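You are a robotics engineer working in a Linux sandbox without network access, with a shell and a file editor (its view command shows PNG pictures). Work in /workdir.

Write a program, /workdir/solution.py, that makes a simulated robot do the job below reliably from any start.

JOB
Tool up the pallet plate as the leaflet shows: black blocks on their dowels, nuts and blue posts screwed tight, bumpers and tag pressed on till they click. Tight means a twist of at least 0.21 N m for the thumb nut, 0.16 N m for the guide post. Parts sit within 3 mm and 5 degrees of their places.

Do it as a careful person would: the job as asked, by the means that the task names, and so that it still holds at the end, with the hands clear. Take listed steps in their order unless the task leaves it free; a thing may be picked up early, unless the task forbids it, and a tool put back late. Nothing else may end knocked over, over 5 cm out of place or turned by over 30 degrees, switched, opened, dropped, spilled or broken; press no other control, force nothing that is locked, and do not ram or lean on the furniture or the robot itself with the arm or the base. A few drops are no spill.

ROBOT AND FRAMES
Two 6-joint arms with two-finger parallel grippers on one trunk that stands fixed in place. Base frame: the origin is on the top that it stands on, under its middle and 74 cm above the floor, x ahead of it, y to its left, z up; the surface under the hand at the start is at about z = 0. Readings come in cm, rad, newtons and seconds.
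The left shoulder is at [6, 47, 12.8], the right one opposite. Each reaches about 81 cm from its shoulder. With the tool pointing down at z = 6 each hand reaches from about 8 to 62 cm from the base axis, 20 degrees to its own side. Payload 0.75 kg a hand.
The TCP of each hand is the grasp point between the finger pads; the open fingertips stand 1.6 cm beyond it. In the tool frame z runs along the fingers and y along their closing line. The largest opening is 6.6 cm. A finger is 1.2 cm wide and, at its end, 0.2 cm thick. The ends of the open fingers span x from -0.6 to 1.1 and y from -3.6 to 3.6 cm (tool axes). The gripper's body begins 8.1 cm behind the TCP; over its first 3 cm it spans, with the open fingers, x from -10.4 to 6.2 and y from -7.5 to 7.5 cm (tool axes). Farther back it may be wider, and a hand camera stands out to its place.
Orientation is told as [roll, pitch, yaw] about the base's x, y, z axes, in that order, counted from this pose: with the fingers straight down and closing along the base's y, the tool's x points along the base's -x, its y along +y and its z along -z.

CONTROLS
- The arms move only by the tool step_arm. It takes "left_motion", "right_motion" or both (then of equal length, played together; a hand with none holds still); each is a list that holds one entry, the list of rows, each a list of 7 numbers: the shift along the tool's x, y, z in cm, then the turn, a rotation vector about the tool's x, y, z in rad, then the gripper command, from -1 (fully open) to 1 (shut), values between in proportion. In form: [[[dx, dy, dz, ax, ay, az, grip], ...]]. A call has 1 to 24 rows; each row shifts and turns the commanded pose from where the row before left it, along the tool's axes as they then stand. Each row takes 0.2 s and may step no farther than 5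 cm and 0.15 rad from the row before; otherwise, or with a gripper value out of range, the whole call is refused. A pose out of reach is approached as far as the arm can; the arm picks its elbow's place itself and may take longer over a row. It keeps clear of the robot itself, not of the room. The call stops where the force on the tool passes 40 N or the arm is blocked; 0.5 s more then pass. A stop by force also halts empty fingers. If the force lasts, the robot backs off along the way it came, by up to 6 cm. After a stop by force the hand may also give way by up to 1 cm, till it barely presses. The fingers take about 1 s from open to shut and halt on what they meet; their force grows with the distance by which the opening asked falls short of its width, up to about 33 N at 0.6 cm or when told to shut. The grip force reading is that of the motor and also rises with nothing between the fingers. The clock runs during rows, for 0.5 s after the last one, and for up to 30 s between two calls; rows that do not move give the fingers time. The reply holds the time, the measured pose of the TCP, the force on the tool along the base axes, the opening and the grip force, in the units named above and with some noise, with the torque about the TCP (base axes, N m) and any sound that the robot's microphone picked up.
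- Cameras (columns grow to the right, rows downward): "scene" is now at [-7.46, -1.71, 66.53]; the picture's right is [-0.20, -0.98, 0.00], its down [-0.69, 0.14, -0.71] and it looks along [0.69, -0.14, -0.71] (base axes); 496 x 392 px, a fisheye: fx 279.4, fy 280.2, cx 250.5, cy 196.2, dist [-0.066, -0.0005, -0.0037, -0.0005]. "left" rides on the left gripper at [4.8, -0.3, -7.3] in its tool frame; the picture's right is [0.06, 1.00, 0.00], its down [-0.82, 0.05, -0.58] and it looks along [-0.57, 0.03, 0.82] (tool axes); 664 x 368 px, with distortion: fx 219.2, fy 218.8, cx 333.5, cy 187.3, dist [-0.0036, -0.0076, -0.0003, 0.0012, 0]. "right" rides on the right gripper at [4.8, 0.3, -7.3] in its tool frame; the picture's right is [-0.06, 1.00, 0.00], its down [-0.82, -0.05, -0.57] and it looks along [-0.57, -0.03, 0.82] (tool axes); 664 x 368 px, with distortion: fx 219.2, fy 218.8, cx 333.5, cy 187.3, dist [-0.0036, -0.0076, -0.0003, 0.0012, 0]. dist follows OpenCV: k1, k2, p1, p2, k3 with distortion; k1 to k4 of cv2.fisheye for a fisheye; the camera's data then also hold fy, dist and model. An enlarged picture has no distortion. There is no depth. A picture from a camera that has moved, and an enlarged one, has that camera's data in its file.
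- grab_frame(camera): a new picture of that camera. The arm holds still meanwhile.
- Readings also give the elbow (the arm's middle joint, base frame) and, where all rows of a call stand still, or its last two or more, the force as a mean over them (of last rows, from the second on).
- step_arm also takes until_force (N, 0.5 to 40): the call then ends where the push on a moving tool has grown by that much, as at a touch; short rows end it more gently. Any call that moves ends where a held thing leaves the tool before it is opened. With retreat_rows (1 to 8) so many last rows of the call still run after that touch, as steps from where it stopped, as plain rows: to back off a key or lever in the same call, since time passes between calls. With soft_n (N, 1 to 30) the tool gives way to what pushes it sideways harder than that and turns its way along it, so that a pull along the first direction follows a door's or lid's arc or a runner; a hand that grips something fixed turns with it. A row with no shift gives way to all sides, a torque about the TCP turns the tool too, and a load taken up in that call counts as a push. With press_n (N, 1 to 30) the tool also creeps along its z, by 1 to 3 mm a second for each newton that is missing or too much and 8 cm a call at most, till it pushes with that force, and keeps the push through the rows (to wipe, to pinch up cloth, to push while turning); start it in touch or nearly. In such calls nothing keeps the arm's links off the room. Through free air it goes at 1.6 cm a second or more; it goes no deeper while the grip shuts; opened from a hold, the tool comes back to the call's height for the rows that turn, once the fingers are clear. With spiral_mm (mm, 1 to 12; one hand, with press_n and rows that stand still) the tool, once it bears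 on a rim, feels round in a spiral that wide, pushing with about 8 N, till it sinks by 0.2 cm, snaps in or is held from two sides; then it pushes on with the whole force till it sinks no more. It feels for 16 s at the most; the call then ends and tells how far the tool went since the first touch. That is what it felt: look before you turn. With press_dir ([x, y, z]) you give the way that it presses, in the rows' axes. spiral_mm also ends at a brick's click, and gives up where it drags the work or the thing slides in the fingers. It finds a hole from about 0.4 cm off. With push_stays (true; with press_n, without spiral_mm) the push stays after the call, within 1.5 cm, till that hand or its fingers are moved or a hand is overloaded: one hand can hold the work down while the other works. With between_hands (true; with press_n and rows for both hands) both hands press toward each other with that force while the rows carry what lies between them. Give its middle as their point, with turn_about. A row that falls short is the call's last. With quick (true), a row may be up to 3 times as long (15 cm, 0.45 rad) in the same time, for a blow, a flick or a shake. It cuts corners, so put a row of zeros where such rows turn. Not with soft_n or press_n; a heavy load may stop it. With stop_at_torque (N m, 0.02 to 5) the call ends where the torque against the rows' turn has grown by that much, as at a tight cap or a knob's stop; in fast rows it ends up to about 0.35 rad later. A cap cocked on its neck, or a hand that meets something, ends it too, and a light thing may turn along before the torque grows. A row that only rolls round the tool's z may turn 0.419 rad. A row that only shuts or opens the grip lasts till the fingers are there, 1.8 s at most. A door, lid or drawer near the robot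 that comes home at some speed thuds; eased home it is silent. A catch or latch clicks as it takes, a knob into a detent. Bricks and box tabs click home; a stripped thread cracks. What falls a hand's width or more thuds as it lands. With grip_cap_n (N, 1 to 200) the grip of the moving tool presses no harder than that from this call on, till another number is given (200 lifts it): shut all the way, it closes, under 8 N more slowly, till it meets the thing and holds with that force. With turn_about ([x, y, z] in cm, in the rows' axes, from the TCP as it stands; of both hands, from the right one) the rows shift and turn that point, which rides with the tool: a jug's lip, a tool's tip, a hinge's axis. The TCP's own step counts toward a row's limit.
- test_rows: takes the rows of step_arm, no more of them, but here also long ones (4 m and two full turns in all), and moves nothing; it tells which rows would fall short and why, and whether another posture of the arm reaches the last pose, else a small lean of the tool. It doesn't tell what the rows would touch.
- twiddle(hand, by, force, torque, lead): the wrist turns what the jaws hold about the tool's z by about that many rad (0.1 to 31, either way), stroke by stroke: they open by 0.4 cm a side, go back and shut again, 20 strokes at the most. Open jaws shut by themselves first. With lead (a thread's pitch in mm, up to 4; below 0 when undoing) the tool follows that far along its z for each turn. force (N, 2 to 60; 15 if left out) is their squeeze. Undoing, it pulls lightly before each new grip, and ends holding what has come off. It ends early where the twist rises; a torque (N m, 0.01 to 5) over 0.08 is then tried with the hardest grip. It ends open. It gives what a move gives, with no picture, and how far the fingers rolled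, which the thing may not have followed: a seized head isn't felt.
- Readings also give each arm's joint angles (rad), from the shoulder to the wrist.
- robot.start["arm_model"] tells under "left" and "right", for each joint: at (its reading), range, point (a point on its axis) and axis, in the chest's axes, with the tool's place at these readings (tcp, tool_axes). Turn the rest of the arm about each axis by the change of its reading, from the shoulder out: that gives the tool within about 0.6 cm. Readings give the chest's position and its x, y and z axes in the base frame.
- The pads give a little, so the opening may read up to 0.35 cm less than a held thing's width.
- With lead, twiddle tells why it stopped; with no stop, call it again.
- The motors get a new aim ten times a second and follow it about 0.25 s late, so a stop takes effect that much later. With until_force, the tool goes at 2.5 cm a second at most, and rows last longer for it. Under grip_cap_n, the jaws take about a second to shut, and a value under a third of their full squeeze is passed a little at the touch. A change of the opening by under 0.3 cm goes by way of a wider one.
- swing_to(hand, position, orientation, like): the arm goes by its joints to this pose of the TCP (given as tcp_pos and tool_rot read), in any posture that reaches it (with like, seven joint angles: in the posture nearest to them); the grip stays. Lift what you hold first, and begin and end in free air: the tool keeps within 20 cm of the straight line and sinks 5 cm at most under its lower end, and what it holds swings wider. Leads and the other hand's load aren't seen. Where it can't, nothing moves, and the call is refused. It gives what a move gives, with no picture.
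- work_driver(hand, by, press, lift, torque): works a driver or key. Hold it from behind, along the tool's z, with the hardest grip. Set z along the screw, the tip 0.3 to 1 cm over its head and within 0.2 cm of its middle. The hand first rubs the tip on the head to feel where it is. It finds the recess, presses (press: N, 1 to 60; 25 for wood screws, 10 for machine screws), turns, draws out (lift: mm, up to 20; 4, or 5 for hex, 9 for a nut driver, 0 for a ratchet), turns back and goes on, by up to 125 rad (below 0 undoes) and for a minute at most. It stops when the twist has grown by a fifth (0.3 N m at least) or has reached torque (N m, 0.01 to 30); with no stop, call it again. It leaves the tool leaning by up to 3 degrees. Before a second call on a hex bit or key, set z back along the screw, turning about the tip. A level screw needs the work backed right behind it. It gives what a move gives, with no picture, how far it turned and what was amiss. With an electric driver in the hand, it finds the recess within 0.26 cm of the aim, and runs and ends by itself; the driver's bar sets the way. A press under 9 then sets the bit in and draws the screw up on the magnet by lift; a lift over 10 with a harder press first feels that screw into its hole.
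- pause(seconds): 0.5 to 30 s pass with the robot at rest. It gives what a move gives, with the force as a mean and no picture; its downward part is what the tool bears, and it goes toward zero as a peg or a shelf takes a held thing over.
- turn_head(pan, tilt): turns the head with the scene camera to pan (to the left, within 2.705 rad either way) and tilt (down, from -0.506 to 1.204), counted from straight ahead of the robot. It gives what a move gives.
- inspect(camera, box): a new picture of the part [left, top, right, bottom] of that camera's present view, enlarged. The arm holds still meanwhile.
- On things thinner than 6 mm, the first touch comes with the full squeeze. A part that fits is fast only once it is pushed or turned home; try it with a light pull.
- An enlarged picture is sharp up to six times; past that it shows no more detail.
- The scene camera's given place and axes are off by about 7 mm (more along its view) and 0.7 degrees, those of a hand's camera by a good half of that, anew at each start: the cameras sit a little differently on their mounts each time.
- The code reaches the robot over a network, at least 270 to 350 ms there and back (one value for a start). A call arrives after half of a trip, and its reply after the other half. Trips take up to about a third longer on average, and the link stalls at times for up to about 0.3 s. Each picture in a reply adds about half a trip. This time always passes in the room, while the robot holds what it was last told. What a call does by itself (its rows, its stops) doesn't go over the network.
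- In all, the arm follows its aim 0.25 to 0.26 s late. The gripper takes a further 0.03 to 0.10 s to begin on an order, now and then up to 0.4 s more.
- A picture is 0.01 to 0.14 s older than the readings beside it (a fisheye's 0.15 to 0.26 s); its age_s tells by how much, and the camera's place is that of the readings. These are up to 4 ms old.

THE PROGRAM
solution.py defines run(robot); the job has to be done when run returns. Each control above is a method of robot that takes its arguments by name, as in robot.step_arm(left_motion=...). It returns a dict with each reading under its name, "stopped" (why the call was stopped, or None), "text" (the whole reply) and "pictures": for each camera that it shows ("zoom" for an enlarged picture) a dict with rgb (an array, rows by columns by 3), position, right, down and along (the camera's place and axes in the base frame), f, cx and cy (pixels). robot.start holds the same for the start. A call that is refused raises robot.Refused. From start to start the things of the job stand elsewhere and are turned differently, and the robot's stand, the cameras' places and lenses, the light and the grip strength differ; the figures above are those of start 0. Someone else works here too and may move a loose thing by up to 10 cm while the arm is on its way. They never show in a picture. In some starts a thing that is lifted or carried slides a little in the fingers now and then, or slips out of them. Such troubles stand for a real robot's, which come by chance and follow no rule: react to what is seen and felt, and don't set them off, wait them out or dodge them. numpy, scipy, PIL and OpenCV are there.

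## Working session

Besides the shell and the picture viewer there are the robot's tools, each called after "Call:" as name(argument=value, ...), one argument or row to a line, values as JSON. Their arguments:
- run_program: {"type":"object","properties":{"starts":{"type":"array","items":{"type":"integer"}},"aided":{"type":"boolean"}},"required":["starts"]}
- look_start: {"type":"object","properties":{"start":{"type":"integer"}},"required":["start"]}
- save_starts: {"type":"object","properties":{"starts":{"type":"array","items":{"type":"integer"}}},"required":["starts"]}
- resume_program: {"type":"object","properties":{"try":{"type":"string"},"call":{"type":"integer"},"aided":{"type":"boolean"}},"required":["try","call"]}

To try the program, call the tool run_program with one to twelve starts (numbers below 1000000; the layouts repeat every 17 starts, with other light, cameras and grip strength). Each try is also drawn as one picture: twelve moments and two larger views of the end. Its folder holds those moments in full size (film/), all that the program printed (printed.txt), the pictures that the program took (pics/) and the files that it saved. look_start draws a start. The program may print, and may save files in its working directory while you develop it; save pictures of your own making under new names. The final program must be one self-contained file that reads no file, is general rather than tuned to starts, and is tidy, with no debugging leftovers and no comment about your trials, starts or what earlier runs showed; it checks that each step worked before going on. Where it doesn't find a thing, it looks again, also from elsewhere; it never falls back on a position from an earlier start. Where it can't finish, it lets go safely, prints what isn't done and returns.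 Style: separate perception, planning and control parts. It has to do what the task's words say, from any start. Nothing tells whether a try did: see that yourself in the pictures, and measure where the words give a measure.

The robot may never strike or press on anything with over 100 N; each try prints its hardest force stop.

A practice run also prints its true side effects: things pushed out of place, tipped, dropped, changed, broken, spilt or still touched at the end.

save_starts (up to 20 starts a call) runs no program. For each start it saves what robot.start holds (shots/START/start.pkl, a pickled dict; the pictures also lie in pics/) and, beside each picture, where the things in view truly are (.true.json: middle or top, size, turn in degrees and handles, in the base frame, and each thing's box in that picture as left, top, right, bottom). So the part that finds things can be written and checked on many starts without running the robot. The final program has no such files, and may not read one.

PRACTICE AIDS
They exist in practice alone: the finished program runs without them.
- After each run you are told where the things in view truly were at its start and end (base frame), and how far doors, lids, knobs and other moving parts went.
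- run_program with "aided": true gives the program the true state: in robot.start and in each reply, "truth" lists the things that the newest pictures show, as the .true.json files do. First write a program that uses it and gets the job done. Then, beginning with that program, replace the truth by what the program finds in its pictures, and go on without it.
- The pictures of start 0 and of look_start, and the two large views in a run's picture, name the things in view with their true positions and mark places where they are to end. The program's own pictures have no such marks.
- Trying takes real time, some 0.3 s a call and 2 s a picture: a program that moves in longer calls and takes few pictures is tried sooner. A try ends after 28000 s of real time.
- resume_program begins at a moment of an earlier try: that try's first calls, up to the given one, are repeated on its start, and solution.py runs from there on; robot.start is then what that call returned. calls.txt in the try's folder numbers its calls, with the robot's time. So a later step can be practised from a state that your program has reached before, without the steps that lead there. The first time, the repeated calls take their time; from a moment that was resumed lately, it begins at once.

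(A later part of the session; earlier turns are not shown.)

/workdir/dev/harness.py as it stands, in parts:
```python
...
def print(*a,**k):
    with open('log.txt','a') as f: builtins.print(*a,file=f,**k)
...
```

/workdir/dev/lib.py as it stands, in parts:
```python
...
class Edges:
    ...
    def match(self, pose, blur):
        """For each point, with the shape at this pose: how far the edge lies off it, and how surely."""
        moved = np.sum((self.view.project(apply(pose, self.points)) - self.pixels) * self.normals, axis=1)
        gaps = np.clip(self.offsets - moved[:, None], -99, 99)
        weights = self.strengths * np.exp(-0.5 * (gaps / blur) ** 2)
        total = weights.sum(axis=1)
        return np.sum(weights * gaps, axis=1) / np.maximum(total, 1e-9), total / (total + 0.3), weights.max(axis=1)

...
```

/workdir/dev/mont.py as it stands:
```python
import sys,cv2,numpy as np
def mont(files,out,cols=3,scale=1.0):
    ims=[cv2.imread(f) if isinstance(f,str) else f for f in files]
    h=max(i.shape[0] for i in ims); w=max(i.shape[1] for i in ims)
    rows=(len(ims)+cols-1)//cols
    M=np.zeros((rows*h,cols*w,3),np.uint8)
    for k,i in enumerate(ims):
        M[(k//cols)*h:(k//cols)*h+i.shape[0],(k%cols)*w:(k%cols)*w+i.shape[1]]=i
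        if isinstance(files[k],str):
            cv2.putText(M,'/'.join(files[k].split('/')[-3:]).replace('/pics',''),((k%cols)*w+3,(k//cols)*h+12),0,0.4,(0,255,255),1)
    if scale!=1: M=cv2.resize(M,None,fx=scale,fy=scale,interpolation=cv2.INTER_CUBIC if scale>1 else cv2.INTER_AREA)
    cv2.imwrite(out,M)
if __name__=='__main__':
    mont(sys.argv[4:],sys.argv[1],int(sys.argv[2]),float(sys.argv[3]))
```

```bash
cd /workdir; cat dev/src/90_job.py dev/harness.py dev/mk.sh dev/sum.sh
```

```text
# ======================================================================================
# The job
# ======================================================================================

@dataclass
class Plan:
    worth: float
    grip: np.ndarray = None
    hand: Hand = None
    part: Thing = None
    method: callable = None


class Job:
    TRIES = 10
    TILES = [(42, 42), (42, 14), (42, -14), (42, -42), (14, -33), (14, 0), (14, 33)]

    def __init__(self, robot):
        self.robot = robot  # dbg
        self.world, self.head = World(), Head(robot)
        self.hands = [Hand(Arm(robot, name), self.world) for name in ("left", "right")]

    def use(self, hand):
        """Gets the other hand out of the way."""
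        for other in self.hands:
            if other is not hand:
                other.park()
        return hand

    def prepare(self):
        """Finds the plate, the leaflet and the parts, and calibrates both arms."""
        world = self.world
        for hand in self.hands:
            hand.arm.swing(hand.arm.joints_for(hand.home))
        world.furnish(self.locate_plate(), [hand.arm.chain.shoulder for hand in self.hands])
        self.locate_leaflet()
        for place in self.TILES:
            self.scan(place, 56)
        for hand in self.hands:
            calibrate(hand.arm, world.plate)
            hand.arm.swing(hand.arm.joints_for(hand.home))
        refit(*(hand.arm.calibration for hand in self.hands))
        for hand in self.hands: print(hand.arm.calibration.values)  # dbg
        self.seek()

    def locate_plate(self):
        for x, y in ((28, 0), (30, 8), (30, -8), (22, 0), (36, 0)):
            view, guess = self.head.look((x, y, 0), 68), upright(x, y, PLATE_TOP)
            fit = find_plate(view, guess, np.array([4, 4, 1.5, 0.01, 0.01, 0.15]), guess, 75)
            print('plate', fit and (round(fit.score, 2), fit.count, twist_of(fit.pose)))  # dbg
            if fit and fit.score > 0.4:
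                return upright(*view.on_level(view.project(fit.pose[:3, 3]), PLATE_TOP), yaw_of(fit.pose))
        raise Setback("the plate is not to be seen")

    def locate_leaflet(self):
        plate = self.world.plate
        fits = (find_leaflet(self.head.look(apply(plate, (24, y, 8)), 76), plate) for y in (0, 10, -10))
        fit = next((fit for fit in fits if fit.score > 0.4), None)
        if fit is None:
            raise Setback("the leaflet is not to be seen")
        stand = fit.pose @ inverse(SHEET)
        self.world.fixtures += [Thing("leaflet", fit.pose), Thing("leaflet stand", upright(*stand[:2, 3], 0, yaw_of(stand)))]

    def scan(self, place, span):
        view = self.head.look((*place[:2], 0), span)
        keep('tile', view)  # dbg
        self.world.note(find_parts(view, self.world))

    def seek(self):
        """Looks for the parts that are missing, beginning where one was lost: with the head, with the
        hands where the head cannot see, with the head more closely, and with the hands everywhere."""
        world, eye = self.world, self.head.lens.eye
        print('   seek', world.missing(), [(p.kind, p.place.round()) for p in world.parts if world.shortfall(p.kind) < 0], self.robot.t)  # dbg
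        last_seen = [part.place for part in world.lost if part.kind in world.missing()][-1:]
        origin = (last_seen or [world.fixture("post holder").place])[0]
        spots, tiles = (world.spots(step, origin) for step in (3, 16))
        spots = spots[~hidden(eye, spots + (0, 0, 2.5), placed(world.fixtures), -0.1)]
        self.seek_by_head(last_seen, 40)
        self.seek_by_hand(spots[np.linalg.norm(spots - origin, axis=1) < 12 * len(last_seen)])
        self.seek_by_head(self.TILES * len(last_seen), 56)
        self.seek_by_hand(spots[hidden(eye, spots + (0, 0, 1), placed(world.parts), 0.5)], 4)
        self.seek_by_head(tiles, 32)
        self.seek_by_hand(spots)
        print('   sought', world.missing(), self.robot.t)  # dbg

    def seek_by_head(self, places, span):
        for place in places:
            if self.world.missing():
                self.use(None)
                self.scan(place, span)

    def seek_by_hand(self, spots, most_looks=99):
        world = self.world
        for _ in range(most_looks):
            if not len(spots) or not world.missing():
                break
            spot, spots = spots[0], spots[1:]
            hand = min(self.hands, key=lambda hand: np.linalg.norm(hand.arm.chain.shoulder - spot))
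            try:
                view = self.use(hand).look_round(spot, yaw_of(hand.planner().facing(pose_of(spot)) @ TOOL_DOWN), 18)
            except Setback:
                spots = spots[np.linalg.norm(spots - spot, axis=1) > 5]
                continue
            shown = view.sees(view.project(spots), 30) & ~hidden(view.eye, spots + (0, 0, 1), placed(world.parts), 1)
            spots = spots[~shown | (np.linalg.norm(spots - spot, axis=1) > 14)]

    def choose(self, parts, method):
        """The best hand, part and grip by one of the planner's methods."""
        plans = [Plan(*options[0], hand, part, method) for hand in self.hands for part in parts
                 if (options := method(hand.planner(part), part.pose))]
        return max(plans, key=lambda plan: plan.worth, default=Plan(-np.inf))

    def pick_up(self, plan):
        """Looks at the part from close by, plans the grip anew and takes it."""
        hand, part = self.use(plan.hand), plan.part
        hand.locate(part, plan.grip)
        for worth, grip in plan.method(hand.planner(part), part.pose):
            if worth > min(plan.worth, Planner.AMPLE) - 0.8 and hand.can_take(part, grip):
                print('   plan', hand.arm.hand, part.kind, part.place.round(1), round(plan.worth, 2), round(worth, 2), twist_of(grip @ TOOL_DOWN).round(2), 'barred', len(part.barred_grips))  # dbg
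                hand.take(part, grip)
                return hand
        raise Setback("it is harder to get at than it seemed")

    def fetch(self, kind, seat):
        """Returns a hand that holds a part of this kind and can bring it to the seat. If need be,
        the part is first moved to a better spot, or a neighbour is taken out of the way."""
        for _ in range(5):
            if self.world.shortfall(kind) > 0:
                self.seek()
            parts = self.world.loose(kind)
            if not parts:
                raise Setback("it is not to be found")
            direct = self.choose(parts, partial(Planner.direct_grips, seat=seat))
            relay = self.choose(parts, Planner.any_grips) if direct.worth < 0.3 else direct
            if relay.worth < -1.6:
                self.clear_way(parts[0])
            elif relay.worth > direct.worth + 1:
                print('   relay')  # dbg
                self.set_aside(self.pick_up(relay), seat)
            else:
                return self.pick_up(direct)
        raise Setback("no hand can bring it to its seat")

    def clear_way(self, part):
        """Moves the loose neighbour that hinders most."""
        def hindrance(other):
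            return min(other.shape.height, 10) + other.shape.radius + 5 - part.apart(other)

        print('   clear way')  # dbg
        for other in sorted(self.world.parts, key=hindrance, reverse=True):
            if other is not part and not other.mounted and hindrance(other) > 0:
                plan = self.choose([other], Planner.any_grips)
                if plan.worth > -1:
                    return self.set_aside(self.pick_up(plan), self.world.next_seat(other.kind))
        part.failed_grips.clear()
        raise Setback("no hand can take it")

    def set_aside(self, hand, seat):
        """Has a hand stand its part on a free spot, if it can on one from which it is easily mounted."""
        planner, takers = hand.planner(), [taker.planner(hand.part) for taker in self.hands]
        takers = [taker for taker in takers if taker.posture(taker.facing(seat)) is not None]
        options = []
        for spot in planner.free_spots((16, 0)):
            if planner.posture(planner.facing(raised(spot, 6))) is None:
                continue
            if seating := planner.seating(inverse(hand.grasp), spot, min(hand.part.handling.period, np.pi)):
                worths = [worth for taker in takers for worth, _ in taker.direct_grips(seating[1], seat)]
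                options.append((min(seating[0], max(worths, default=-9)), seating[1]))
                if options[-1][0] > Planner.AMPLE or len(options) > 15:
                    break
        if not options:
            raise Setback("there is no free spot for it")
        hand.put_down(best_of(options)[1])

    def recover(self):
        """Leaves both hands empty."""
        for hand in self.hands:
            if hand.part and hand.has_lost_hold():
                hand.withdraw()
            elif hand.part:
                hand.rise(2 + hand.part.handling.entry)
                self.set_aside(hand, self.world.next_seat(hand.part.kind))

    def persist(self, task, tries):
        """Tries a task till it works out."""
        for _ in range(tries):
            try:
                self.recover()
                task()
                return True
            except Setback as setback:
                print(f"A setback: {setback}.")
                dump(self)  # dbg
        return False

    def work(self):
        """Takes the leaflet's steps in their order. Returns those that are left undone."""
        if not self.persist(self.prepare, 2):
            return STEPS
        for number, (kind, place) in enumerate(STEPS):
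            seat = self.world.plate @ place
            print('==', kind, seat[:3, 3], 't', self.robot.t)  # dbg
            dump(self)  # dbg
            if not self.persist(lambda: self.fetch(kind, seat).mount(seat), self.TRIES):
                return STEPS[number:]
        return []

    def finish(self):
        """Stands down whatever is still held, and takes the hands clear."""
        if self.world.plate is not None:
            self.persist(lambda: self.use(None), 3)


def run(robot):
    job = Job(robot)
    undone = job.work()
    job.finish()
    print("Not done: " + ", ".join(kind for kind, _ in undone) + "." if undone else "The plate is tooled up.")
# dev-only helpers appended for experiments
import pickle, time as _time
np.set_printoptions(precision=3, suppress=True, linewidth=200)
import builtins,traceback
def print(*a,**k):
    with open('log.txt','a') as f: builtins.print(*a,file=f,**k)
def brief(t):
    for a,b in (('; the commanded pose is now the measured one','; RESET'),(' tool went since the first touch',' went'),('it sank and bears again, or is held from two sides','SANK'),(' (left hand)',''),(' (right hand)','')): t=t.replace(a,b)
    return t
class Rec:
    """Logs every call."""
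    def __init__(s, robot, verbose=True):
        s._r=robot; s.start=robot.start; s.Refused=robot.Refused; s.n=0; s.verbose=verbose; s.truth={}; s.f=open('calls.pkl','wb')
        s._dump(('start',{},robot.start))
    def _dump(s,x):
        name,kw,r=x
        r=dict(r); r['pictures']={k:{a:(b if a!='rgb' else cv2.imencode('.png',b)[1]) for a,b in p.items()} for k,p in r.get('pictures',{}).items()}
        pickle.dump((name,kw,r),s.f); s.f.flush()
    def __getattr__(s,name):
        def call(**kw):
            try: r=getattr(s._r,name)(**kw)
            except s.Refused as e: s._dump((name,kw,{'refused':str(e)})); print('   REFUSED',name,e); raise
            s.t=r.get('t',getattr(s,'t',0)); s.n+=1; s._dump((name,kw,r)); s.last=r
            known=('t:','left_','right_','chest','head','left joints','right joints','taken')
            extra=[l for l in r['text'].split('\n') if not l.startswith(known+('stops so far',)) and 'an f, cx' not in l]
            if s.verbose and (extra or r['stopped']): print('   [%d %s t=%s]'%(s.n,name,r.get('t')),r['stopped'] if not extra else '',brief(' | '.join(extra)))
            return r
        return call
_n=[0]
def show(name,view,fit,shape,guess,at=None,others=()):
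    _n[0]+=1
    at=guess if at is None else at
    d=twist_of(pose_of(-at[:3,3])@fit.pose@inverse(guess)@pose_of(at[:3,3]))
    print('  #%d %s score %.2f n %d moved'%(_n[0],name,fit.score,fit.count),(d[:3]*10).round(1),np.degrees(d[3:]).round(1))
    img=np.ascontiguousarray(view.rgb[:,:,::-1]); e=Edges(view,shape,fit.pose,others,2)
    if len(e.points):
        for (x,y),s in zip(np.round(e.pixels).astype(int),e.match(fit.pose,0.8)[2]): img[y,x]=(0,255,0) if s>0.3 else (0,0,255)
    cv2.putText(img,'%d %s %.2f'%(_n[0],name,fit.score),(4,16),0,0.55,(0,255,255),1,cv2.LINE_AA)
    cv2.imwrite('fit%03d.jpg'%_n[0],img,[1,92])
    with open('views.pkl','ab') as f: pickle.dump(dict(name=name,rgb=cv2.imencode('.png',view.rgb)[1],f=view.focal,centre=view.centre,pose=view.pose,blind=cv2.imencode('.png',view.blind)[1],fit=fit.pose,guess=guess,score=fit.score),f)
KINDS={'long nest bar':'long bar','short nest bar':'short bar','locating pin':'pin','low stop block':'low block','tall rest block':'tall block','thumb nut':'nut','guide post':'post','corner bumper':'bumper','data tag':'tag'}
def truth_list(r):
    t=r.get('truth') or []
    return t['things'] if isinstance(t,dict) else t
def keep(name,view):
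    _n[0]+=1
    with open('views.pkl','ab') as f: pickle.dump(dict(name=name,rgb=cv2.imencode('.png',view.rgb)[1],f=view.focal,centre=view.centre,pose=view.pose,blind=cv2.imencode('.png',view.blind)[1],truth=truth_list(_robot[0].last),plate=_robot[1].world.plate),f)
_robot=[]
def dump(job):
    w=job.world
    with open('world.pkl','ab') as f: pickle.dump(dict(t=job.robot.t,n=job.robot.n,plate=w.plate,parts=[(p.kind,p.pose,p.mounted) for p in w.parts],fixtures=[(p.kind,p.pose) for p in w.fixtures],cal=[h.arm.calibration.values for h in job.hands],joints=[h.arm.joints for h in job.hands]),f)
def run(robot):
    robot=Rec(robot); _robot.append(robot); c0=_time.process_time()
    try:
        job=Job(robot); _robot.append(job); undone=job.work(); job.finish(); print('UNDONE',[k for k,_ in undone],'t',robot.t,'cpu',round(_time.process_time()-c0))
    except Exception: print(traceback.format_exc())
#!/bin/bash
# usage: mk.sh files... -> solution.py = lib + harness + files
cd /workdir; python3 dev/build.py; cat dev/lib.py dev/harness.py "$@" > solution.py; python3 -m py_compile solution.py
#!/bin/bash
# usage: sum.sh RUN  -> one line per start: taps per step, setbacks
for d in /workdir/runs/$1_start*; do echo -n "${d##*_}: "; awk '/^==/{if(k)printf "%s%d ",k,n; k=substr($2,1,2); n=0; next} / tap /{n++} /^A setback/{sub("A setback: ",""); if($0!=last)printf "{%s %s} ",k,substr($0,1,70); else printf "{.} "; last=$0} /clear way/{printf "<clear> "} /seek \[./{printf "<%s> ",$2} /Traceback/{printf "CRASH "} /heard: (pop|.*thud|.*crack)/{printf "<%s> ",$NF} /^UNDONE/{printf "%s%d | %s",k,n,$0}' $d/log.txt | sed 's/<\[\]> //g'; echo; done
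```

```bash
cd /workdir; grep -n -i -B6 -A3 "force stop\|stopped by force\|force on the tool\|overload" runs/022_start4/log.txt | cut -c1-220 | head -80; echo; for s in 4 5 6 7 9 11 15 16; do echo "--- $s"; grep -E "setback|Traceback|^END|REFUSED" runs/022_start$s/log.txt | cut -c1-140 | sort | uniq -c; done
```

```text
608-     track bumper 0.84 [ 0.  -0.2]
609-     track low block 0.49 [ 0.2 -0.3]
610-  #202 measure bumper score 0.78 n 140 moved [0.2 0.5 0.3] [ 0.  -0.1 -0. ]
611-   [636 test_rows t=None]  every row is in reach
612-   plan right bumper [ 18.3 -25.6   0. ] -0.32 -0.38 [0.29 0.08 2.05 0.   0.   0.26] barred 0
613-  #203 measure bumper score 0.74 n 149 moved [-0.1 -0.8  0.8] [ 0.1 -0.1  0. ]
614:   [641 step_arm t=1194.9]  stopped in row 3: the force on the tool passed its limit at 45 N (the readings are from after the stop); RESET
615:A setback: the arm was stopped in row 3 (right hand): the force on the tool passed its limit at 45 N (the readings are from after the stop); the commanded pose is now the measured one.
616-   relay
617-     track bumper 0.81 [-0.   0.1]
618-     track low block 0.5 [0. 0.]
619-  #205 measure bumper score 0.74 n 142 moved [ 0.6  0.5 -1.4] [ 0.1 -0.1 -0. ]
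620-   [645 test_rows t=None]  every row is in reach
621-   plan right bumper [ 18.3 -25.5  -0. ] -0.54 -0.31 [0.29 0.08 2.05 0.   0.   0.26] barred 0
622-  #206 measure bumper score 0.74 n 146 moved [-0.5 -1.4  1.2] [ 0.1 -0.1 -0. ]
623:   [650 step_arm t=1214.8]  stopped in row 3: the force on the tool passed its limit at 53 N (the readings are from after the stop); RESET
624:A setback: the arm was stopped in row 3 (right hand): the force on the tool passed its limit at 53 N (the readings are from after the stop); the commanded pose is now the measured one.
625-   relay
626-     track bumper 0.82 [-0.   0.1]
627-     track low block 0.5 [-0. -0.]
628-  #208 measure bumper score 0.74 n 141 moved [ 0.5  0.5 -1.2] [ 0.1 -0.1 -0. ]
629-   [654 test_rows t=None]  every row is in reach
630-   plan right bumper [ 18.3 -25.6  -0. ] -0.56 -0.33 [0.29 0.08 2.05 0.   0.   0.26] barred 0
631-  #209 measure bumper score 0.70 n 150 moved [-0.2 -1.4  1.6] [ 0.1 -0.1  0. ]
632:   [659 step_arm t=1234.5]  stopped in row 3: the force on the tool passed its limit at 58 N (the readings are from after the stop); RESET
633:A setback: the arm was stopped in row 3 (right hand): the force on the tool passed its limit at 58 N (the readings are from after the stop); the commanded pose is now the measured one.
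634-== nut 1234.5
635-     track nut 0.59 [-0.2  0.1]
636-  #211 measure nut score 0.63 n 168 moved [1.2 0.1 0.5] [0.  0.1 0. ]

--- 4
      1 A setback: it is not where it was seen.
      1 A setback: the arm was stopped in row 3 (right hand): the force on the tool passed its limit at 45 N (the readings are from after the stop);
      1 A setback: the arm was stopped in row 3 (right hand): the force on the tool passed its limit at 53 N (the readings are from after the stop);
      1 A setback: the arm was stopped in row 3 (right hand): the force on the tool passed its limit at 58 N (the readings are from after the stop);
      1 END 1272.5 cpu 250
--- 5
      1 A setback: it is not where it was seen.
      3 A setback: no hand can bring it to its seat.
      1 END 2161.1 cpu 1984
--- 6
      1 A setback: it is harder to get at than it seemed.
      1 A setback: something is in the way where it was to be set down.
      1 END 1574.8 cpu 338
      1 Traceback (most recent call last):
--- 7
      6 A setback: no hand can bring it to its seat.
      1 END 3188.2 cpu 1649
--- 9
      1 A setback: it is harder to get at than it seemed.
      3 A setback: no hand can bring it to its seat.
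      1 END 1944.9 cpu 566
--- 11
      1 A setback: it is not where it was seen.
      3 A setback: no hand can bring it to its seat.
      1 END 1782.2 cpu 424
--- 15
      1 A setback: it is not where it was seen.
      1 END 966.8 cpu 163
--- 16
      1 A setback: it is harder to get at than it seemed.
      2 A setback: it is not where it was seen.
      3 A setback: no hand can bring it to its seat.
      3 A setback: the fingers do not get down to it.
      1 END 1842.9 cpu 409
```

```bash
cd /workdir; for s in 4 5 6 7 9 11 15 16; do echo "--- $s"; grep -E "^   seek \[.|sought|barred [1-9]" runs/022_start$s/log.txt | cut -c1-140 | head -14; done; grep -l "left the tool" runs/*/log.txt; grep -h "left the tool" runs/0[01]*/log.txt runs/02[01]*/log.txt | head
```

```text
--- 4
   seek ['low block'] [] 88.2
   sought [] 329.1
   plan right bumper [ 11.6 -36.   -0.2] 0.22 -0.08 [ 0.14  0.52  2.09 -0.2   0.26  1.3 ] barred 2
   seek ['long bar'] [('pin', array([40., 16., -3.])), ('pin', array([23., 17., -2.])), ('pin', array([20., 14.,  0.]))] 952.7
   sought [] 959.6
--- 5
   seek [] [] 84.7
   sought [] 84.7
   seek ['low block'] [] 96.3
   sought [] 104.5
--- 6
   seek ['nut'] [] 89.5
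   sought [] 466.9
   plan left long bar [22.6 50.5 -0.2] 0.72 0.68 [-3.15  0.    2.11 -0.93  0.    3.  ] barred 1
   plan left long bar [ 5.1 14.1  0.1] 1.89 1.94 [-0.2   0.    2.1   0.    0.    3.14] barred 1
--- 7
   seek ['bumper', 'tall block'] [] 85.4
   sought [] 319.9
   plan right tall block [  3.  -30.9   0. ] 0.58 0.52 [1.92 0.   8.63 0.   0.15 0.  ] barred 3
--- 9
   seek [] [] 88.2
   sought [] 88.2
   plan right low block [  8.  -33.6  -0.1] -0.53 -0.53 [ 0.    0.25  3.01 -0.47 -0.47 -1.52] barred 4
   plan left short bar [ 8.4 30.4 -0.1] -0.58 -0.6 [-0.32  0.    2.13 -0.24  0.    3.13] barred 7
--- 11
   seek ['bumper', 'short bar'] [] 83.1
   sought [] 172.9
--- 15
   seek [] [] 87.5
   sought [] 87.5
   seek ['bumper'] [] 706.2
   sought [] 712.1
--- 16
   seek [] [] 88.9
   sought [] 88.9
   seek ['bumper'] [] 753.6
   sought [] 764.0
   seek ['bumper'] [] 1598.4
   sought [] 1607.3
runs/012_start1/log.txt
runs/012_start3/log.txt
runs/013_start7/log.txt
   [54 step_arm t=83.4]  stopped in row 1: the held thing left the tool; RESET
<run_path>.Setback: the arm was stopped: stopped in row 1 (right hand): the held thing left the tool; the commanded pose is now the measured one
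   [128 step_arm t=278.0]  stopped in row 8: the held thing left the tool; RESET
   [362 step_arm t=644.2]  stopped in row 5: the held thing left the tool; RESET
```

```bash
cd /workdir; grep -A22 Traceback runs/022_start6/log.txt | cut -c1-200; for s in 5 7 9 11 16; do echo "--- $s"; grep -E "^==|setback|clear way|relay|   plan" runs/022_start$s/log.txt | cut -c1-120 | grep -B7 -m1 "no hand can bring"; done; grep -E "^==|setback|clear way|relay|   plan" runs/022_start16/log.txt | cut -c1-120 | grep -B4 -A5 -m1 "do not get down"
```

```text
Traceback (most recent call last):
  File "solution.py", line 2377, in run
    m=pl.mounting(inverse(h.grasp),seat)[1]
      ~~~~~~~~~~~~~~~~~~~~~~~~~~~~~~~~~~^^^
TypeError: 'NoneType' object is not subscriptable

== bumper 1206.1
  #194 held nut score 0.51 n 134 moved [-0.   0.1  0.2] [0.1 0.1 0. ]
     grasp [0.107 0.036 1.742] [-0.4 -0. ] 2.69
      sink [ 1.7 -0.5 16.7] [ 0.1  0.3 14.2] [-0.2  0.6 11.3] [-0.2  1.   8. ] [-0.2  0.4  7.9] F 9.4 t 1222.6
     track bumper 0.81 [0. 0.]
  #196 measure bumper score 0.78 n 164 moved [0.4 0.1 0.3] [-0.  -0.1  0. ]
   [645 test_rows t=None]  every row is in reach
   plan right bumper [ 28.  -29.1   0. ] 1.47 1.47 [ 0.32 -0.56  2.08  0.24  0.41 -1.03] barred 0
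  #197 measure bumper score 0.94 n 96 moved [-0.5  0.1  0.9] [-0. -0.  0.]
      sink [-0.8 -1.4  5.9] [-0.3  0.1  4.1] [-0.2  0.1  1.7] [-0.   0.5 -0.6] F 4.2 t 1273.9
  #198 held bumper score 0.90 n 81 moved [0.4 0.  0. ] [-0.9 -0.4 -0. ]
     grasp [-0.332  0.04   2.042] [25.9 -0. ] 1.91
   [657 step_arm t=1284.7]  heard: thud
DROP bumper from [ 25.4 -23.   16.4] level 0.0 -> ([21.3, -9.7, 2.2], 90, -133.0, [1.0, 3.4])
== bumper 1319.8
     track nut 0.76 [-0.1  0.1]
     track bumper 0.89 [ 0.1 -0. ]
--- 5
   plan left bumper [15.1  5.8  0.2] 2.14 2.14 [-0.15 -0.26  2.05  0.    0.   -2.09] barred 0
   relay
   plan left bumper [15.1  5.9  0.2] 2.14 2.14 [-0.15 -0.26  2.05  0.    0.   -2.09] barred 0
   relay
   plan left bumper [15.2  5.9  0.2] 2.14 2.14 [-0.08 -0.29  2.05  0.    0.   -1.83] barred 0
   relay
   plan left bumper [15.1  5.9  0.2] 2.14 2.14 [-0.08 -0.29  2.05  0.    0.   -1.83] barred 0
A setback: no hand can bring it to its seat.
--- 7
   plan left short bar [13.  -0.1 -0.1] -0.42 -0.4 [-0.2   0.    2.1   0.    0.    3.14] barred 0
   relay
   plan left short bar [12.9 -0.2 -0.1] -0.33 -0.41 [-0.2   0.    2.1   0.    0.    3.14] barred 0
   relay
   plan left short bar [12.9 -0.2 -0.1] -0.28 -0.42 [-0.2   0.    2.1   0.    0.    3.14] barred 0
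   relay
   plan left short bar [13.  -0.2 -0.1] -0.36 -0.45 [-0.2   0.    2.1   0.    0.    3.14] barred 0
A setback: no hand can bring it to its seat.
--- 9
   plan right nut [13.  -3.9  0. ] 2.05 2.05 [0.04 0.04 1.95 0.   0.   0.79] barred 0
   relay
   plan right nut [13.  -3.9 -0.1] 2.05 2.05 [ 0.05 -0.01  1.95  0.    0.   -0.26] barred 0
   relay
   plan right nut [13.  -4.  -0.1] 2.05 2.05 [ 0.04 -0.03  1.95  0.    0.   -0.52] barred 0
   relay
   plan right nut [13.  -4.  -0.1] 2.05 2.05 [-0.   -0.05  1.95  0.    0.   -1.57] barred 0
A setback: no hand can bring it to its seat.
--- 11
   plan left nut [11.2  6.   0. ] 1.62 1.76 [ 0.04 -0.04  1.95  0.    0.   -0.79] barred 0
   relay
   plan left nut [11.   6.2  0. ] 1.61 1.73 [ 0.01 -0.05  1.95  0.    0.   -1.31] barred 0
   relay
   plan left nut [11.1  6.2  0. ] 1.62 1.75 [-0.01 -0.05  1.95  0.    0.   -1.83] barred 0
   relay
   plan left nut [11.1  6.   0. ] 1.58 1.7 [-0.04 -0.04  1.95  0.    0.   -2.36] barred 0
A setback: no hand can bring it to its seat.
--- 16
   plan left nut [13.   4.1 -0.1] 2.04 2.04 [0.03 0.04 1.95 0.   0.   1.05] barred 0
   relay
   plan left nut [13.   4.1 -0. ] 2.04 2.04 [-0.04  0.04  1.95  0.    0.    2.36] barred 0
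   relay
   plan left nut [12.9  4.1 -0.1] 2.04 2.04 [-0.04 -0.02  1.95  0.    0.   -2.62] barred 0
   relay
   plan left nut [12.9  3.9 -0. ] 2.04 2.04 [ 0.01 -0.05  1.95  0.    0.   -1.31] barred 0
A setback: no hand can bring it to its seat.
   plan left bumper [13.  -1.7 -0. ] 1.85 1.73 [ 0.26 -0.15  2.05  0.    0.   -0.52] barred 0
== long bar 1707.4
   relay
   plan left long bar [41.8 15.1  0.1] 0.56 0.61 [0.2 0.  2.1 0.  0.  0. ] barred 0
A setback: the fingers do not get down to it.
   relay
   plan left long bar [41.9 15.2 -0.1] 0.22 0.09 [-0.2   0.    2.1   0.    0.    3.14] barred 0
A setback: the fingers do not get down to it.
   relay
   plan left long bar [41.8 15.1 -0.1] -0.32 -0.62 [0.32 0.   2.13 0.   0.15 0.  ] barred 0
```

```bash
cd /workdir; for r in 012_start1 012_start3 013_start7; do echo "--- $r"; grep -B12 -A3 "left the tool" runs/$r/log.txt | cut -c1-200 | head -24; done; cat dev/t6.py dev/replay.py dev/util.py
```

```text
--- 012_start1
   [39 step_arm t=61.8]  the right went: [0.28, 0.03, -0.98] | stopped in row 3: SANK; RESET
    spiral [ 0.8  1.2 -0.1] [-0.  -0.4 -0.4] [0.8, 0.5, 1.2] 2.29 61.8
  #5 held low block score 0.83 n 273 moved [-0.   0.1 -0.2] [0.3 0.1 0. ]
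   grasp [-0.1   -0.043  2.764] [0.8 0.3] 2.29
    seen [ 0.1  0.2 -0.2] [ 0.2 -0.2 -0.4] [0.8, 0.5, 1.2] 2.29 61.8
  #6 placed score 0.85 n 280 moved [-0.   0.7 -1.4] [0.9 0.2 0.1]
   truth ([37.1, -10.5], [1.2, 4.8], -90.0, 0)
== tall block [ 30.  -12.6   1.2] 1 t 67.0
  #7 take tall block score 0.58 n 208 moved [ 2.8 -0.3 -2.5] [ 0.4  0.1 -0.9]
      settle [ 0.4 -0.3  0.5]   width 3.58 miss [-0.039 -0.68  -0.176]
  #8 held tall block score 0.12 n 104 moved [-0.5 -0.6  0.8] [-0.5  0.5 -0.1]
   grasp [ 0.026 -0.038  8.501] [-0.5  0.4] 1.0
   [54 step_arm t=83.4]  stopped in row 1: the held thing left the tool; RESET
Traceback (most recent call last):
  File "solution.py", line 1344, in run
    try: job(robot)
         ~~~^^^^^^^
  File "solution.py", line 1373, in job
    seat=h.line_up(seat)
  File "solution.py", line 1225, in line_up
    self.travel(raised(seat, part.handling.entry + 3.0) @ inverse(self.grasp))
    ~~~~~~~~~~~^^^^^^^^^^^^^^^^^^^^^^^^^^^^^^^^^^^^^^^^^^^^^^^^^^^^^^^^^^^^^^^
  File "solution.py", line 1163, in travel
    arm.go(*way[1:], pace=3.0)
--- 012_start3
   stroke 8 turned 4.19 lag [ -0. -11. -19.  -6.  32.   8.] T [0.0, 0.16, 0.16] F [2.4, -1.1, 0.6] 2.68
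  #19 held nut score 0.43 n 171 moved [ 0.9 -0.1  1. ] [-0.7 -0.9 -0. ]
   grasp [0.024 0.006 2.676] [-0.7 -0.8] 2.68
    seen [ 0.6 -1.9  2. ] [ -1.3  -0.2 119. ] [2.4, -1.1, 0.6] 2.68 247.3
    truth ([29.5, 17.2], [3.5, 5.0], -89.0, 0)
    back miss [ 4.4 -2.6  8.1]
   stroke 9 turned 4.20 lag [  1. -13. -17.  -5.  31.   8.] T [0.15, 0.24, 0.26] F [3.1, -4.1, -0.4] 2.67
  #20 held nut score 0.38 n 166 moved [-0.1 -0.   1.4] [-0.7 -0.2 -0. ]
   grasp [0.084 0.001 2.619] [-0.  -0.4] 2.67
    seen [ 0.8 -1.8  1.9] [ -0.4  -0.2 119.2] [3.1, -4.1, -0.4] 2.67 266.2
    truth ([29.5, 17.2], [3.4, 4.9], 81.0, 0)
    back miss [ 4.2 -3.3  9.3]
   [128 step_arm t=278.0]  stopped in row 8: the held thing left the tool; RESET
   stroke 10 turned 0.85 lag [0. 0. 0. 0. 0. 0.] T [0.01, -0.17, -0.12] F [1.7, -1.7, 0.9] 0.0
    truth ([29.5, 17.2], [3.4, 4.9], 81.0, 0) next 0.3
    slow turned 0.488 lag [ 35. -24.   6.  29.  35.  13.] T [0.05, 0.15, 0.22] 0.0
--- 013_start7
  #88 target score 0.30 n 114 moved [ 0.  0. -0.] [-0. -0.  0.]
      settle [ 1.9  4.1 -5.1]      settle [-2.6  1.2 -1.6]      settle [-2.5  1.1  0.4]    hover [-2.2  1.5 18.4] tilt [0.7 0.1] [-2.6, 2.0, 0.8] 2.86 626.0
    lowered [-0.3  2.2 15.9] lag 2.9 [0.1, 5.9, 4.4]
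    stirred [-0.4  2.1 13.6] tilt [0.2 0.2] [-2.1, 3.1, 0.1] 2.86 632.4
    lowered [ 0.   2.1 12.1] lag 3.1 [-0.1, 6.6, 4.6]
    stirred [-1.1  1.7  8.5] tilt [0.5 0.1] [-1.0, 6.6, 0.4] 2.86 639.1
    lowered [-0.9  1.5  8.4] lag -0.6 [0.6, 5.6, 1.2]
  #89 held post score 0.08 n 123 moved [ 3.6  1.8 -0.6] [ 0.7 -1.3 -0. ]
   grasp [-0.35  -0.057 12.024] [1.6 0.7] 2.86
    RESULT err [0. 0.] stirred 0.5 [3.2 3.  7.9] tilt [-0.9 -0.5] [0.6, 5.6, 1.2] 2.86 640.4
    lowered [4.1 3.3 7. ] lag 2.5 [-0.1, 5.3, 3.9]
    down [4.1 3.3 7. ] tilt [-1.1 -0.5] [-0.1, 5.3, 3.9] 2.86 642.2
   [362 step_arm t=644.2]  stopped in row 5: the held thing left the tool; RESET
   stroke 0 turned 0.95 dz -2.9 off [ 8.2 -7.3  4.1] grasp [-0.35  -0.057 12.024] T -0.03 F [-1.3, -0.6, -1.1] 0.01 644.2
Traceback (most recent call last):
  File "solution.py", line 1466, in run
import sys; sys.path.insert(0,'dev')
from replay import *
import lib
def world(run,k=0):
    f=open(f'/workdir/runs/{run}/world.pkl','rb')
    for _ in range(k+1): d=pickle.load(f)
    w=lib.World(); w.plate=d['plate']; w.fixtures=[lib.Thing(a,b) for a,b in d['fixtures']]; w.parts=[lib.Thing(a,b,c) for a,b,c in d['parts']]
    return w,d
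if __name__=='__main__':
    V=views('021_start7'); w,_=world('021_start7'); w.parts=[]
    v=unpack(V[4])
    o=lib.overlay_standing
    def oo(view,world,ev,kind,pixel):
        r=o(view,world,ev,kind,pixel); print(kind,pixel,round(r[0],2),r[1][:2,3]); return r
    lib.overlay_standing=oo
    print([(p.kind,p.place) for p in lib.find_parts(v,w)])
"""replay(run, hook): reruns that run's own solution.py on its logged replies; hook(name,view,fit,shape,guess,others) for each show()."""
import os,sys,pickle,io,contextlib,tempfile
from util import *
class Done(BaseException): pass
class Refused(Exception): pass
class Replay:
    Refused=Refused
    def __init__(s,run):
        s.f=open(f'/workdir/runs/{run}/calls.pkl','rb'); s.start=s._next()[2]
    def _next(s):
        try: c=pickle.load(s.f)
        except Exception: raise Done()
        r=c[2]
        if 'pictures' in r: r['pictures']={k:pic(r,k) for k in r['pictures']}
        return c
    def __getattr__(s,name):
        def call(**kw):
            c=s._next(); assert c[0]==name,(c[0],name)
            if 'refused' in c[2]: raise Refused(c[2]['refused'])
            return c[2]
        return call
def replay(run,hook=None,src=None,quiet=True):
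    ns={'__name__':'sol'}; import types; m=types.ModuleType('sol'); sys.modules['sol']=m; ns=m.__dict__
    exec(compile(open(src or f'/workdir/runs/{run}/solution.py').read(),'sol','exec'),ns)
    if hook: ns['show']=hook
    cwd=os.getcwd(); os.chdir(tempfile.mkdtemp())
    try:
        with contextlib.redirect_stdout(io.StringIO() if quiet else sys.stdout): ns['run'](Replay(run))
    except Done: pass
    except Exception as e: print('ended',repr(e))
    finally: os.chdir(cwd)
    return ns
def pack(name,view,pose,guess,extra=None):
    return dict(name=name,rgb=cv2.imencode('.png',view.rgb)[1],f=view.focal,centre=view.centre,pose=view.pose,blind=cv2.imencode('.png',view.blind)[1],fit=pose,guess=guess,extra=extra)
def unpack(d):
    import lib
    P=d['pose']; v=lib.View(dict(rgb=cv2.imdecode(d['rgb'],1),f=d['f'],cx=d['centre'][0],cy=d['centre'][1],right=P[:3,0],down=P[:3,1],along=P[:3,2],position=P[:3,3]))
    v.blind=cv2.imdecode(d['blind'],0); return v
def views(run):
    out=[]
    with open(f'/workdir/runs/{run}/views.pkl','rb') as f:
        while True:
            try: out.append(pickle.load(f))
            except Exception: return out
if __name__=='__main__':
    for run in sys.argv[1:]:
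        f=open(f'/workdir/runs/{run}/views.pkl','wb')
        replay(run,lambda name,view,fit,shape,guess,at=None,others=():pickle.dump(pack(name,view,fit.pose,guess),f)); f.close()
import pickle,numpy as np,cv2,sys,glob
sys.path.insert(0,'/workdir/dev')
from mont import mont
np.set_printoptions(precision=3,suppress=True,linewidth=170)
def bgr(p): return np.ascontiguousarray(p['rgb'][:,:,::-1])
def load(run): return pickle.load(open(f'/workdir/runs/{run}/log.pkl','rb'))
def draw(view,shape,pose,img=None,scale=2,color=(0,255,0),others=(),crop=None):
    import lib
    if img is None: img=cv2.resize(np.ascontiguousarray(view.rgb[:,:,::-1]),None,fx=scale,fy=scale,interpolation=cv2.INTER_CUBIC)
    e=lib.Edges(view,shape,pose,others,2)
    a=e.match(pose,0.8)[2] if len(e.points) else []
    for p,s in zip(e.pixels,a):
        x,y=np.round((p+0.5)*scale-0.5).astype(int)
        c=color if s>0.3 else (0,0,255)
        if scale>=3: cv2.circle(img,(int(x),int(y)),1,c,-1)
        else: img[y,x]=c
    return img
def calls(run):
    out=[]
    with open(f'/workdir/runs/{run}/calls.pkl','rb') as f:
        while True:
            try: out.append(pickle.load(f))
            except EOFError: break
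            except Exception: break
    return out
def pic(c,key=None):
    r=c[2] if isinstance(c,tuple) else c
    p=dict(r['pictures'][key or list(r['pictures'])[0]]); p['rgb']=cv2.imdecode(p['rgb'],1); return p
def plot(series,size=(330,260),title=''):
    img=np.full((size[1],size[0],3),255,np.uint8)
    allx=np.concatenate([np.asarray(s[0],float) for s in series]); ally=np.concatenate([np.asarray(s[1],float) for s in series])
    x0,x1,y0,y1=allx.min(),allx.max()+1e-9,ally.min(),ally.max()+1e-9
    cols=[(200,0,0),(0,0,220),(0,150,0),(0,140,220),(150,0,150),(100,100,100)]
    def P(x,y): return np.c_[30+(np.asarray(x)-x0)/(x1-x0)*(size[0]-40),size[1]-20-(np.asarray(y)-y0)/(y1-y0)*(size[1]-40)].round().astype(np.int32)
    if y0<0<y1: p=P([x0,x1],[0,0]); cv2.line(img,tuple(map(int,p[0])),tuple(map(int,p[1])),(200,200,200))
    for k,s in enumerate(series):
        p=P(s[0],s[1])
        if len(s)<3: cv2.polylines(img,[p],False,cols[k%6],1,cv2.LINE_AA)
        for q in p: cv2.circle(img,tuple(map(int,q)),2,cols[k%6],-1)
    for t,o in (('%.3g'%y1,(0,20)),('%.3g'%y0,(0,size[1]-20)),('%.3g'%x0,(30,size[1]-4)),('%.3g'%x1,(size[0]-40,size[1]-4)),(title,(80,12))):
        cv2.putText(img,t,o,0,0.4,(0,0,0),1,cv2.LINE_AA)
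    return img
def grid(imgs,cols):
    h=max(i.shape[0] for i in imgs); w=max(i.shape[1] for i in imgs)
    rows=(len(imgs)+cols-1)//cols; out=np.zeros((rows*h,cols*w,3),np.uint8)
    for k,i in enumerate(imgs): out[k//cols*h:k//cols*h+i.shape[0],k%cols*w:k%cols*w+i.shape[1]]=i
    return out
```

```bash
cd /workdir; cat > dev/slides.py <<'EOF'
import re,sys,glob,numpy as np
for run in sys.argv[1:]:
  for d in sorted(glob.glob(f'/workdir/runs/{run}_start*'),key=lambda s:int(s.split('start')[1])):
    out=[];n=0
    for l in open(d+'/log.txt'):
        m=re.match(r'\s+#(\d+) held (.*) score ([\d.]+) n \d+ moved \[(.*?)\] \[(.*?)\]',l)
        if m:
            n+=1; t=np.array(m[4].split(),float); r=np.array(m[5].split(),float)
            if np.abs(t).max()>2.5 or np.abs(r).max()>4: out.append(f'#{m[1]} {m[2]} {m[3]} {t} {r}')
    print(d.split('/')[-1],n,'; '.join(out)[:600])
EOF
python3 dev/slides.py 020 021 022
```

```text
020_start0 82 #162 low block 0.86 [-0.1 -0.8 -3.7] [-1.9  0.1 -0. ]; #191 post 0.81 [  1.2   1.3 -12.8] [ 0.3 -0.1  0. ]; #192 post 0.80 [-0.3 -0.2 -5.5] [-0.1  0.1  0. ]; #196 post 0.46 [-3.2 -3.8 -0. ] [-1.1  0.6  0. ]
020_start1 21 
020_start2 70 
020_start3 104 
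021_start1 68 #128 low block 0.41 [ -4.3  -5.4 -12.4] [-11.8   9.2   0.4]; #129 low block 0.73 [-0.3  6.5 -2.7] [13.7  0.1 -0.7]; #151 tall block 0.50 [-0.7  0.8 -6.2] [0.5 0.7 0.4]; #168 post 0.84 [-0.3  0.3 -2.8] [ 0.2  0.1 -0. ]
021_start4 5 
021_start5 58 #122 short bar 0.79 [ 2.2 -2.3  0.9] [-10.4  -9.4  -0.2]; #123 short bar 0.78 [ 3.2 -0.1  1. ] [ -0.1 -19.4  -0.1]; #136 nut 0.69 [ 1.2  5.  -3.3] [ 0.  -0.   0.1]; #146 nut 0.43 [-1.4 -0.6 -2. ] [ 10.2 -14.8   0. ]; #203 post 0.54 [-2.6 -2.3  0.9] [-0.6  0.9  0. ]
021_start6 62 #124 nut 0.70 [-0.7  2.2 -2.7] [ 0.6 -0.1  0.1]; #139 nut 0.79 [-0.3 -1.5 -3.8] [-0.4 -0.   0. ]
021_start7 58 #174 nut 0.61 [ 4.5  4.1 -3.4] [ 0.   0.5 -0. ]; #272 tall block 0.47 [-1.1  0.5 -3.2] [0.4 1.  0. ]
021_start8 61 #157 post 0.61 [0.8 2.1 3.7] [ 1.2 -0.8 -0. ]
021_start9 44 #91 nut 0.76 [-0.5  0.3 -2.9] [ 0.2 -0.   0. ]
021_start10 59 #88 nut 0.61 [-2.3 -1.9 -2.6] [-0.2 -0.  -0. ]; #167 post 0.73 [-3.9 -1.3  0.2] [-0.7  2.1  0. ]
021_start11 54 #115 long bar 0.87 [ 1.2 -1.  -2.8] [-4.5 -5.3  0.3]; #116 long bar 0.81 [-1.9 -0.  -3.4] [0.4 8.2 0. ]; #138 nut 0.62 [-0.4  2.1 -3.5] [0.1 0.1 0. ]
021_start12 66 #95 nut 0.65 [-0.7  0.2 -2.6] [-0.4 -0.   0. ]
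021_start13 57 
021_start14 60 #76 short bar 0.64 [ 0.6 -0.8 -2.3] [ 4.7 -0.8 -0.6]
022_start4 17 
022_start5 49 #109 short bar 0.79 [ 2.1 -2.   1.3] [-10.8  -9.7  -0.4]
022_start6 26 #179 long bar 0.82 [ 4.4 -2.  -2.9] [1.9 2.9 0.8]
022_start7 78 
022_start9 49 
022_start11 47 #147 long bar 0.86 [ 0.9 -0.8 -3.2] [-4.  -4.9  0.5]
022_start15 18 
022_start16 48 
```

```bash
cd /workdir; f(){ echo "--- $1"; grep -B$3 -A$4 -E "#$2 " runs/$1/log.txt | grep -v track | cut -c1-150; }; f 020_start0 162 5 1; f 020_start0 191 5 4; f 021_start1 128 4 4; f 021_start1 151 5 2;  f 021_start5 122 4 3; f 021_start11 115 4 3; f 021_start14 76 4 1; grep -l -E "left the (tool|fingers)" runs/*/printed.txt runs/*/log.txt
```

```text
--- 020_start0
   plan right 2.13 3.019519617647605
  #160 measure low block score 0.84 n 218 moved [ 1.7 -1.   2. ] [ 0.  -0.   0.1]
      sink [0.8 0.3 7.5] [-0.3 -0.3  5.1] [-0.3 -0.4  2.7] [-0.1 -0.4 -0.9] F 3.6 t 1228.6
  #161 held low block score 0.74 n 196 moved [-0.6  0.1 -0. ] [ 0.3 -0.1  0. ]
     grasp [-0.993  0.03   2.816] [30.3 -0.1] 2.27
  #162 held low block score 0.86 n 247 moved [-0.1 -0.8 -3.7] [-1.9  0.1 -0. ]
     grasp [-1.123  0.037  3.173] [28.7 -0.2] 2.27
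--- 020_start0
  #189 measure post score 0.74 n 177 moved [-0.1  0.2 -1.4] [0.  0.1 0. ]
   plan right 3.19 12.0
  #190 measure post score 0.81 n 175 moved [-0.3 -0.2 -0.3] [0.1 0.1 0. ]
      sink [ 0.2 -0.3  6.7] [-0.1 -0.2  4.2] [-0.1  0.2  2.3] [-0.1 -0.1 -0.2] F 4.1 t 1431.8
  #191 held post score 0.81 n 143 moved [  1.2   1.3 -12.8] [ 0.3 -0.1  0. ]
     grasp [-0.152  0.052 13.216] [ 0.3 -0.1] 2.84
  #192 held post score 0.80 n 146 moved [-0.3 -0.2 -5.5] [-0.1  0.1  0. ]
     grasp [-0.118  0.043 13.763] [ 0.1 -0.1] 2.84
  #193 plate score 0.69 n 1254 moved [ 0.4 -0.1 -1.1] [-0.  -0.1 -0.1]
--- 021_start1
  #126 measure low block score 0.84 n 226 moved [-0.1  0.6 -0.3] [ 0.1  0.  -0.1]
   plan right low block [ 12.3 -18.2  -0. ] 2.12 (np.float64(2.11), array([0.2, 0. , 3. , 0. , 0. , 0. ]))
  #127 measure low block score 0.79 n 278 moved [-0.9 -0.7  0.7] [-0.1  0.2 -0.1]
      sink [ 0.3 -1.2  7.1] [0.3 0.  4.6] [0.3 0.2 2. ] [ 0.1 -0.3  0.6] F 4.7 t 1063.9
  #128 held low block score 0.41 n 240 moved [ -4.3  -5.4 -12.4] [-11.8   9.2   0.4]
     grasp [0.715 0.03  4.128] [-14.5  -0.4] 2.36
  #129 held low block score 0.73 n 283 moved [-0.3  6.5 -2.7] [13.7  0.1 -0.7]
     grasp [0.149 0.079 4.553] [-1.  -0.6] 2.3
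  #130 plate score 0.28 n 282 moved [-1.4 -2.   1.3] [-0.1  0.2 -0.1]
--- 021_start1
  #148 held tall block score 0.55 n 270 moved [-0.2 -0.1  1.1] [ 0.  -0.   0.1]
     grasp [0.182 0.045 8.406] [-0.5 -0.1] 3.57
  #149 plate score 0.68 n 233 moved [-0.6  0.7 -0.4] [-0.3 -0.   0. ]
  #150 target score 0.77 n 134 moved [0. 0. 0.] [-0.  0.  0.]
      sink [-1.5 -1.1 22.8] [-0.7 -0.3 22.7] F 11.0 t 1189.6
  #151 held tall block score 0.50 n 277 moved [-0.7  0.8 -6.2] [0.5 0.7 0.4]
     grasp [0.254 0.129 9.025] [-1.1 -0.6] 3.57
   tap 0 aim [0. 0.] 0.0 touch [-1.5 -1.1] at [-1.4  0.5 13.5]
--- 021_start5
  #120 measure short bar score 0.89 n 234 moved [ 0.2 -0.  -2.6] [ 0.3  0.2 -0. ]
   plan left short bar [17.3 34.4 -0.3] 2.14 (np.float64(2.14), array([-0.2 ,  0.  ,  2.1 ,  0.  ,  0.  ,  3.14]))
  #121 measure short bar score 0.91 n 210 moved [-0.1 -1.   1.7] [ 0.   0.1 -0.1]
      sink [-1.7  1.6  5.8] [-0.4  0.5  3.4] [ 0.1 -0.3  1.1] [ 0.2 -0.1 -0.1] F 4.6 t 836.2
  #122 held short bar score 0.79 n 195 moved [ 2.2 -2.3  0.9] [-10.4  -9.4  -0.2]
     grasp [-0.108  0.015  1.922] [13.7  0.1] 4.42
  #123 held short bar score 0.78 n 215 moved [ 3.2 -0.1  1. ] [ -0.1 -19.4  -0.1]
     grasp [-0.398  0.012  1.751] [31.4  0. ] 4.38
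--- 021_start11
  #113 measure long bar score 0.92 n 168 moved [ 0.1 -0.1  0.3] [0.  0.1 0. ]
   plan left long bar [ 6.3 30.6  0. ] 1.36 (np.float64(1.36), array([-2.82,  0.  ,  2.13, -0.24,  0.  ,  3.13]))
  #114 measure long bar score 0.92 n 129 moved [-0.4  0.2  0.5] [0.1 0.1 0. ]
      sink [0.2 1.3 6.5] [0.3 0.5 3.8] [-0.7 -1.   1.2] [-1.1  0.2 -0.3] F 3.7 t 761.6
  #115 held long bar score 0.87 n 149 moved [ 1.2 -1.  -2.8] [-4.5 -5.3  0.3]
     grasp [ 2.253 -0.001  2.705] [15.5  0. ] 4.38
  #116 held long bar score 0.81 n 142 moved [-1.9 -0.  -3.4] [0.4 8.2 0. ]
     grasp [1.983 0.002 2.989] [23.2  0.5] 4.37
--- 021_start14
  #74 measure short bar score 0.82 n 274 moved [ 0.2 -0.2  0.8] [ 0.2 -0.1 -0.1]
   plan left short bar [8.5 3.2 0. ] -1.07 (np.float64(-1.14), array([-2.75,  0.  ,  2.11,  0.  , -0.6 ,  0.  ]))
  #75 measure short bar score 0.80 n 282 moved [-0.7  0.6  1.4] [-0.1  0.   0.2]
      sink [1.2 1.8 5.7] [-0.7  0.3  3.5] [-1.4  0.4  0.9] [-1.  -0.2  0. ] F 1.7 t 623.4
  #76 held short bar score 0.64 n 386 moved [ 0.6 -0.8 -2.3] [ 4.7 -0.8 -0.6]
     grasp [-1.005  0.044  3.501] [-36.1  -0.1] 4.39
runs/011_start0/printed.txt
runs/011_start3/printed.txt
runs/012_start1/log.txt
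runs/012_start3/log.txt
runs/013_start3/log.txt
runs/013_start7/log.txt
```

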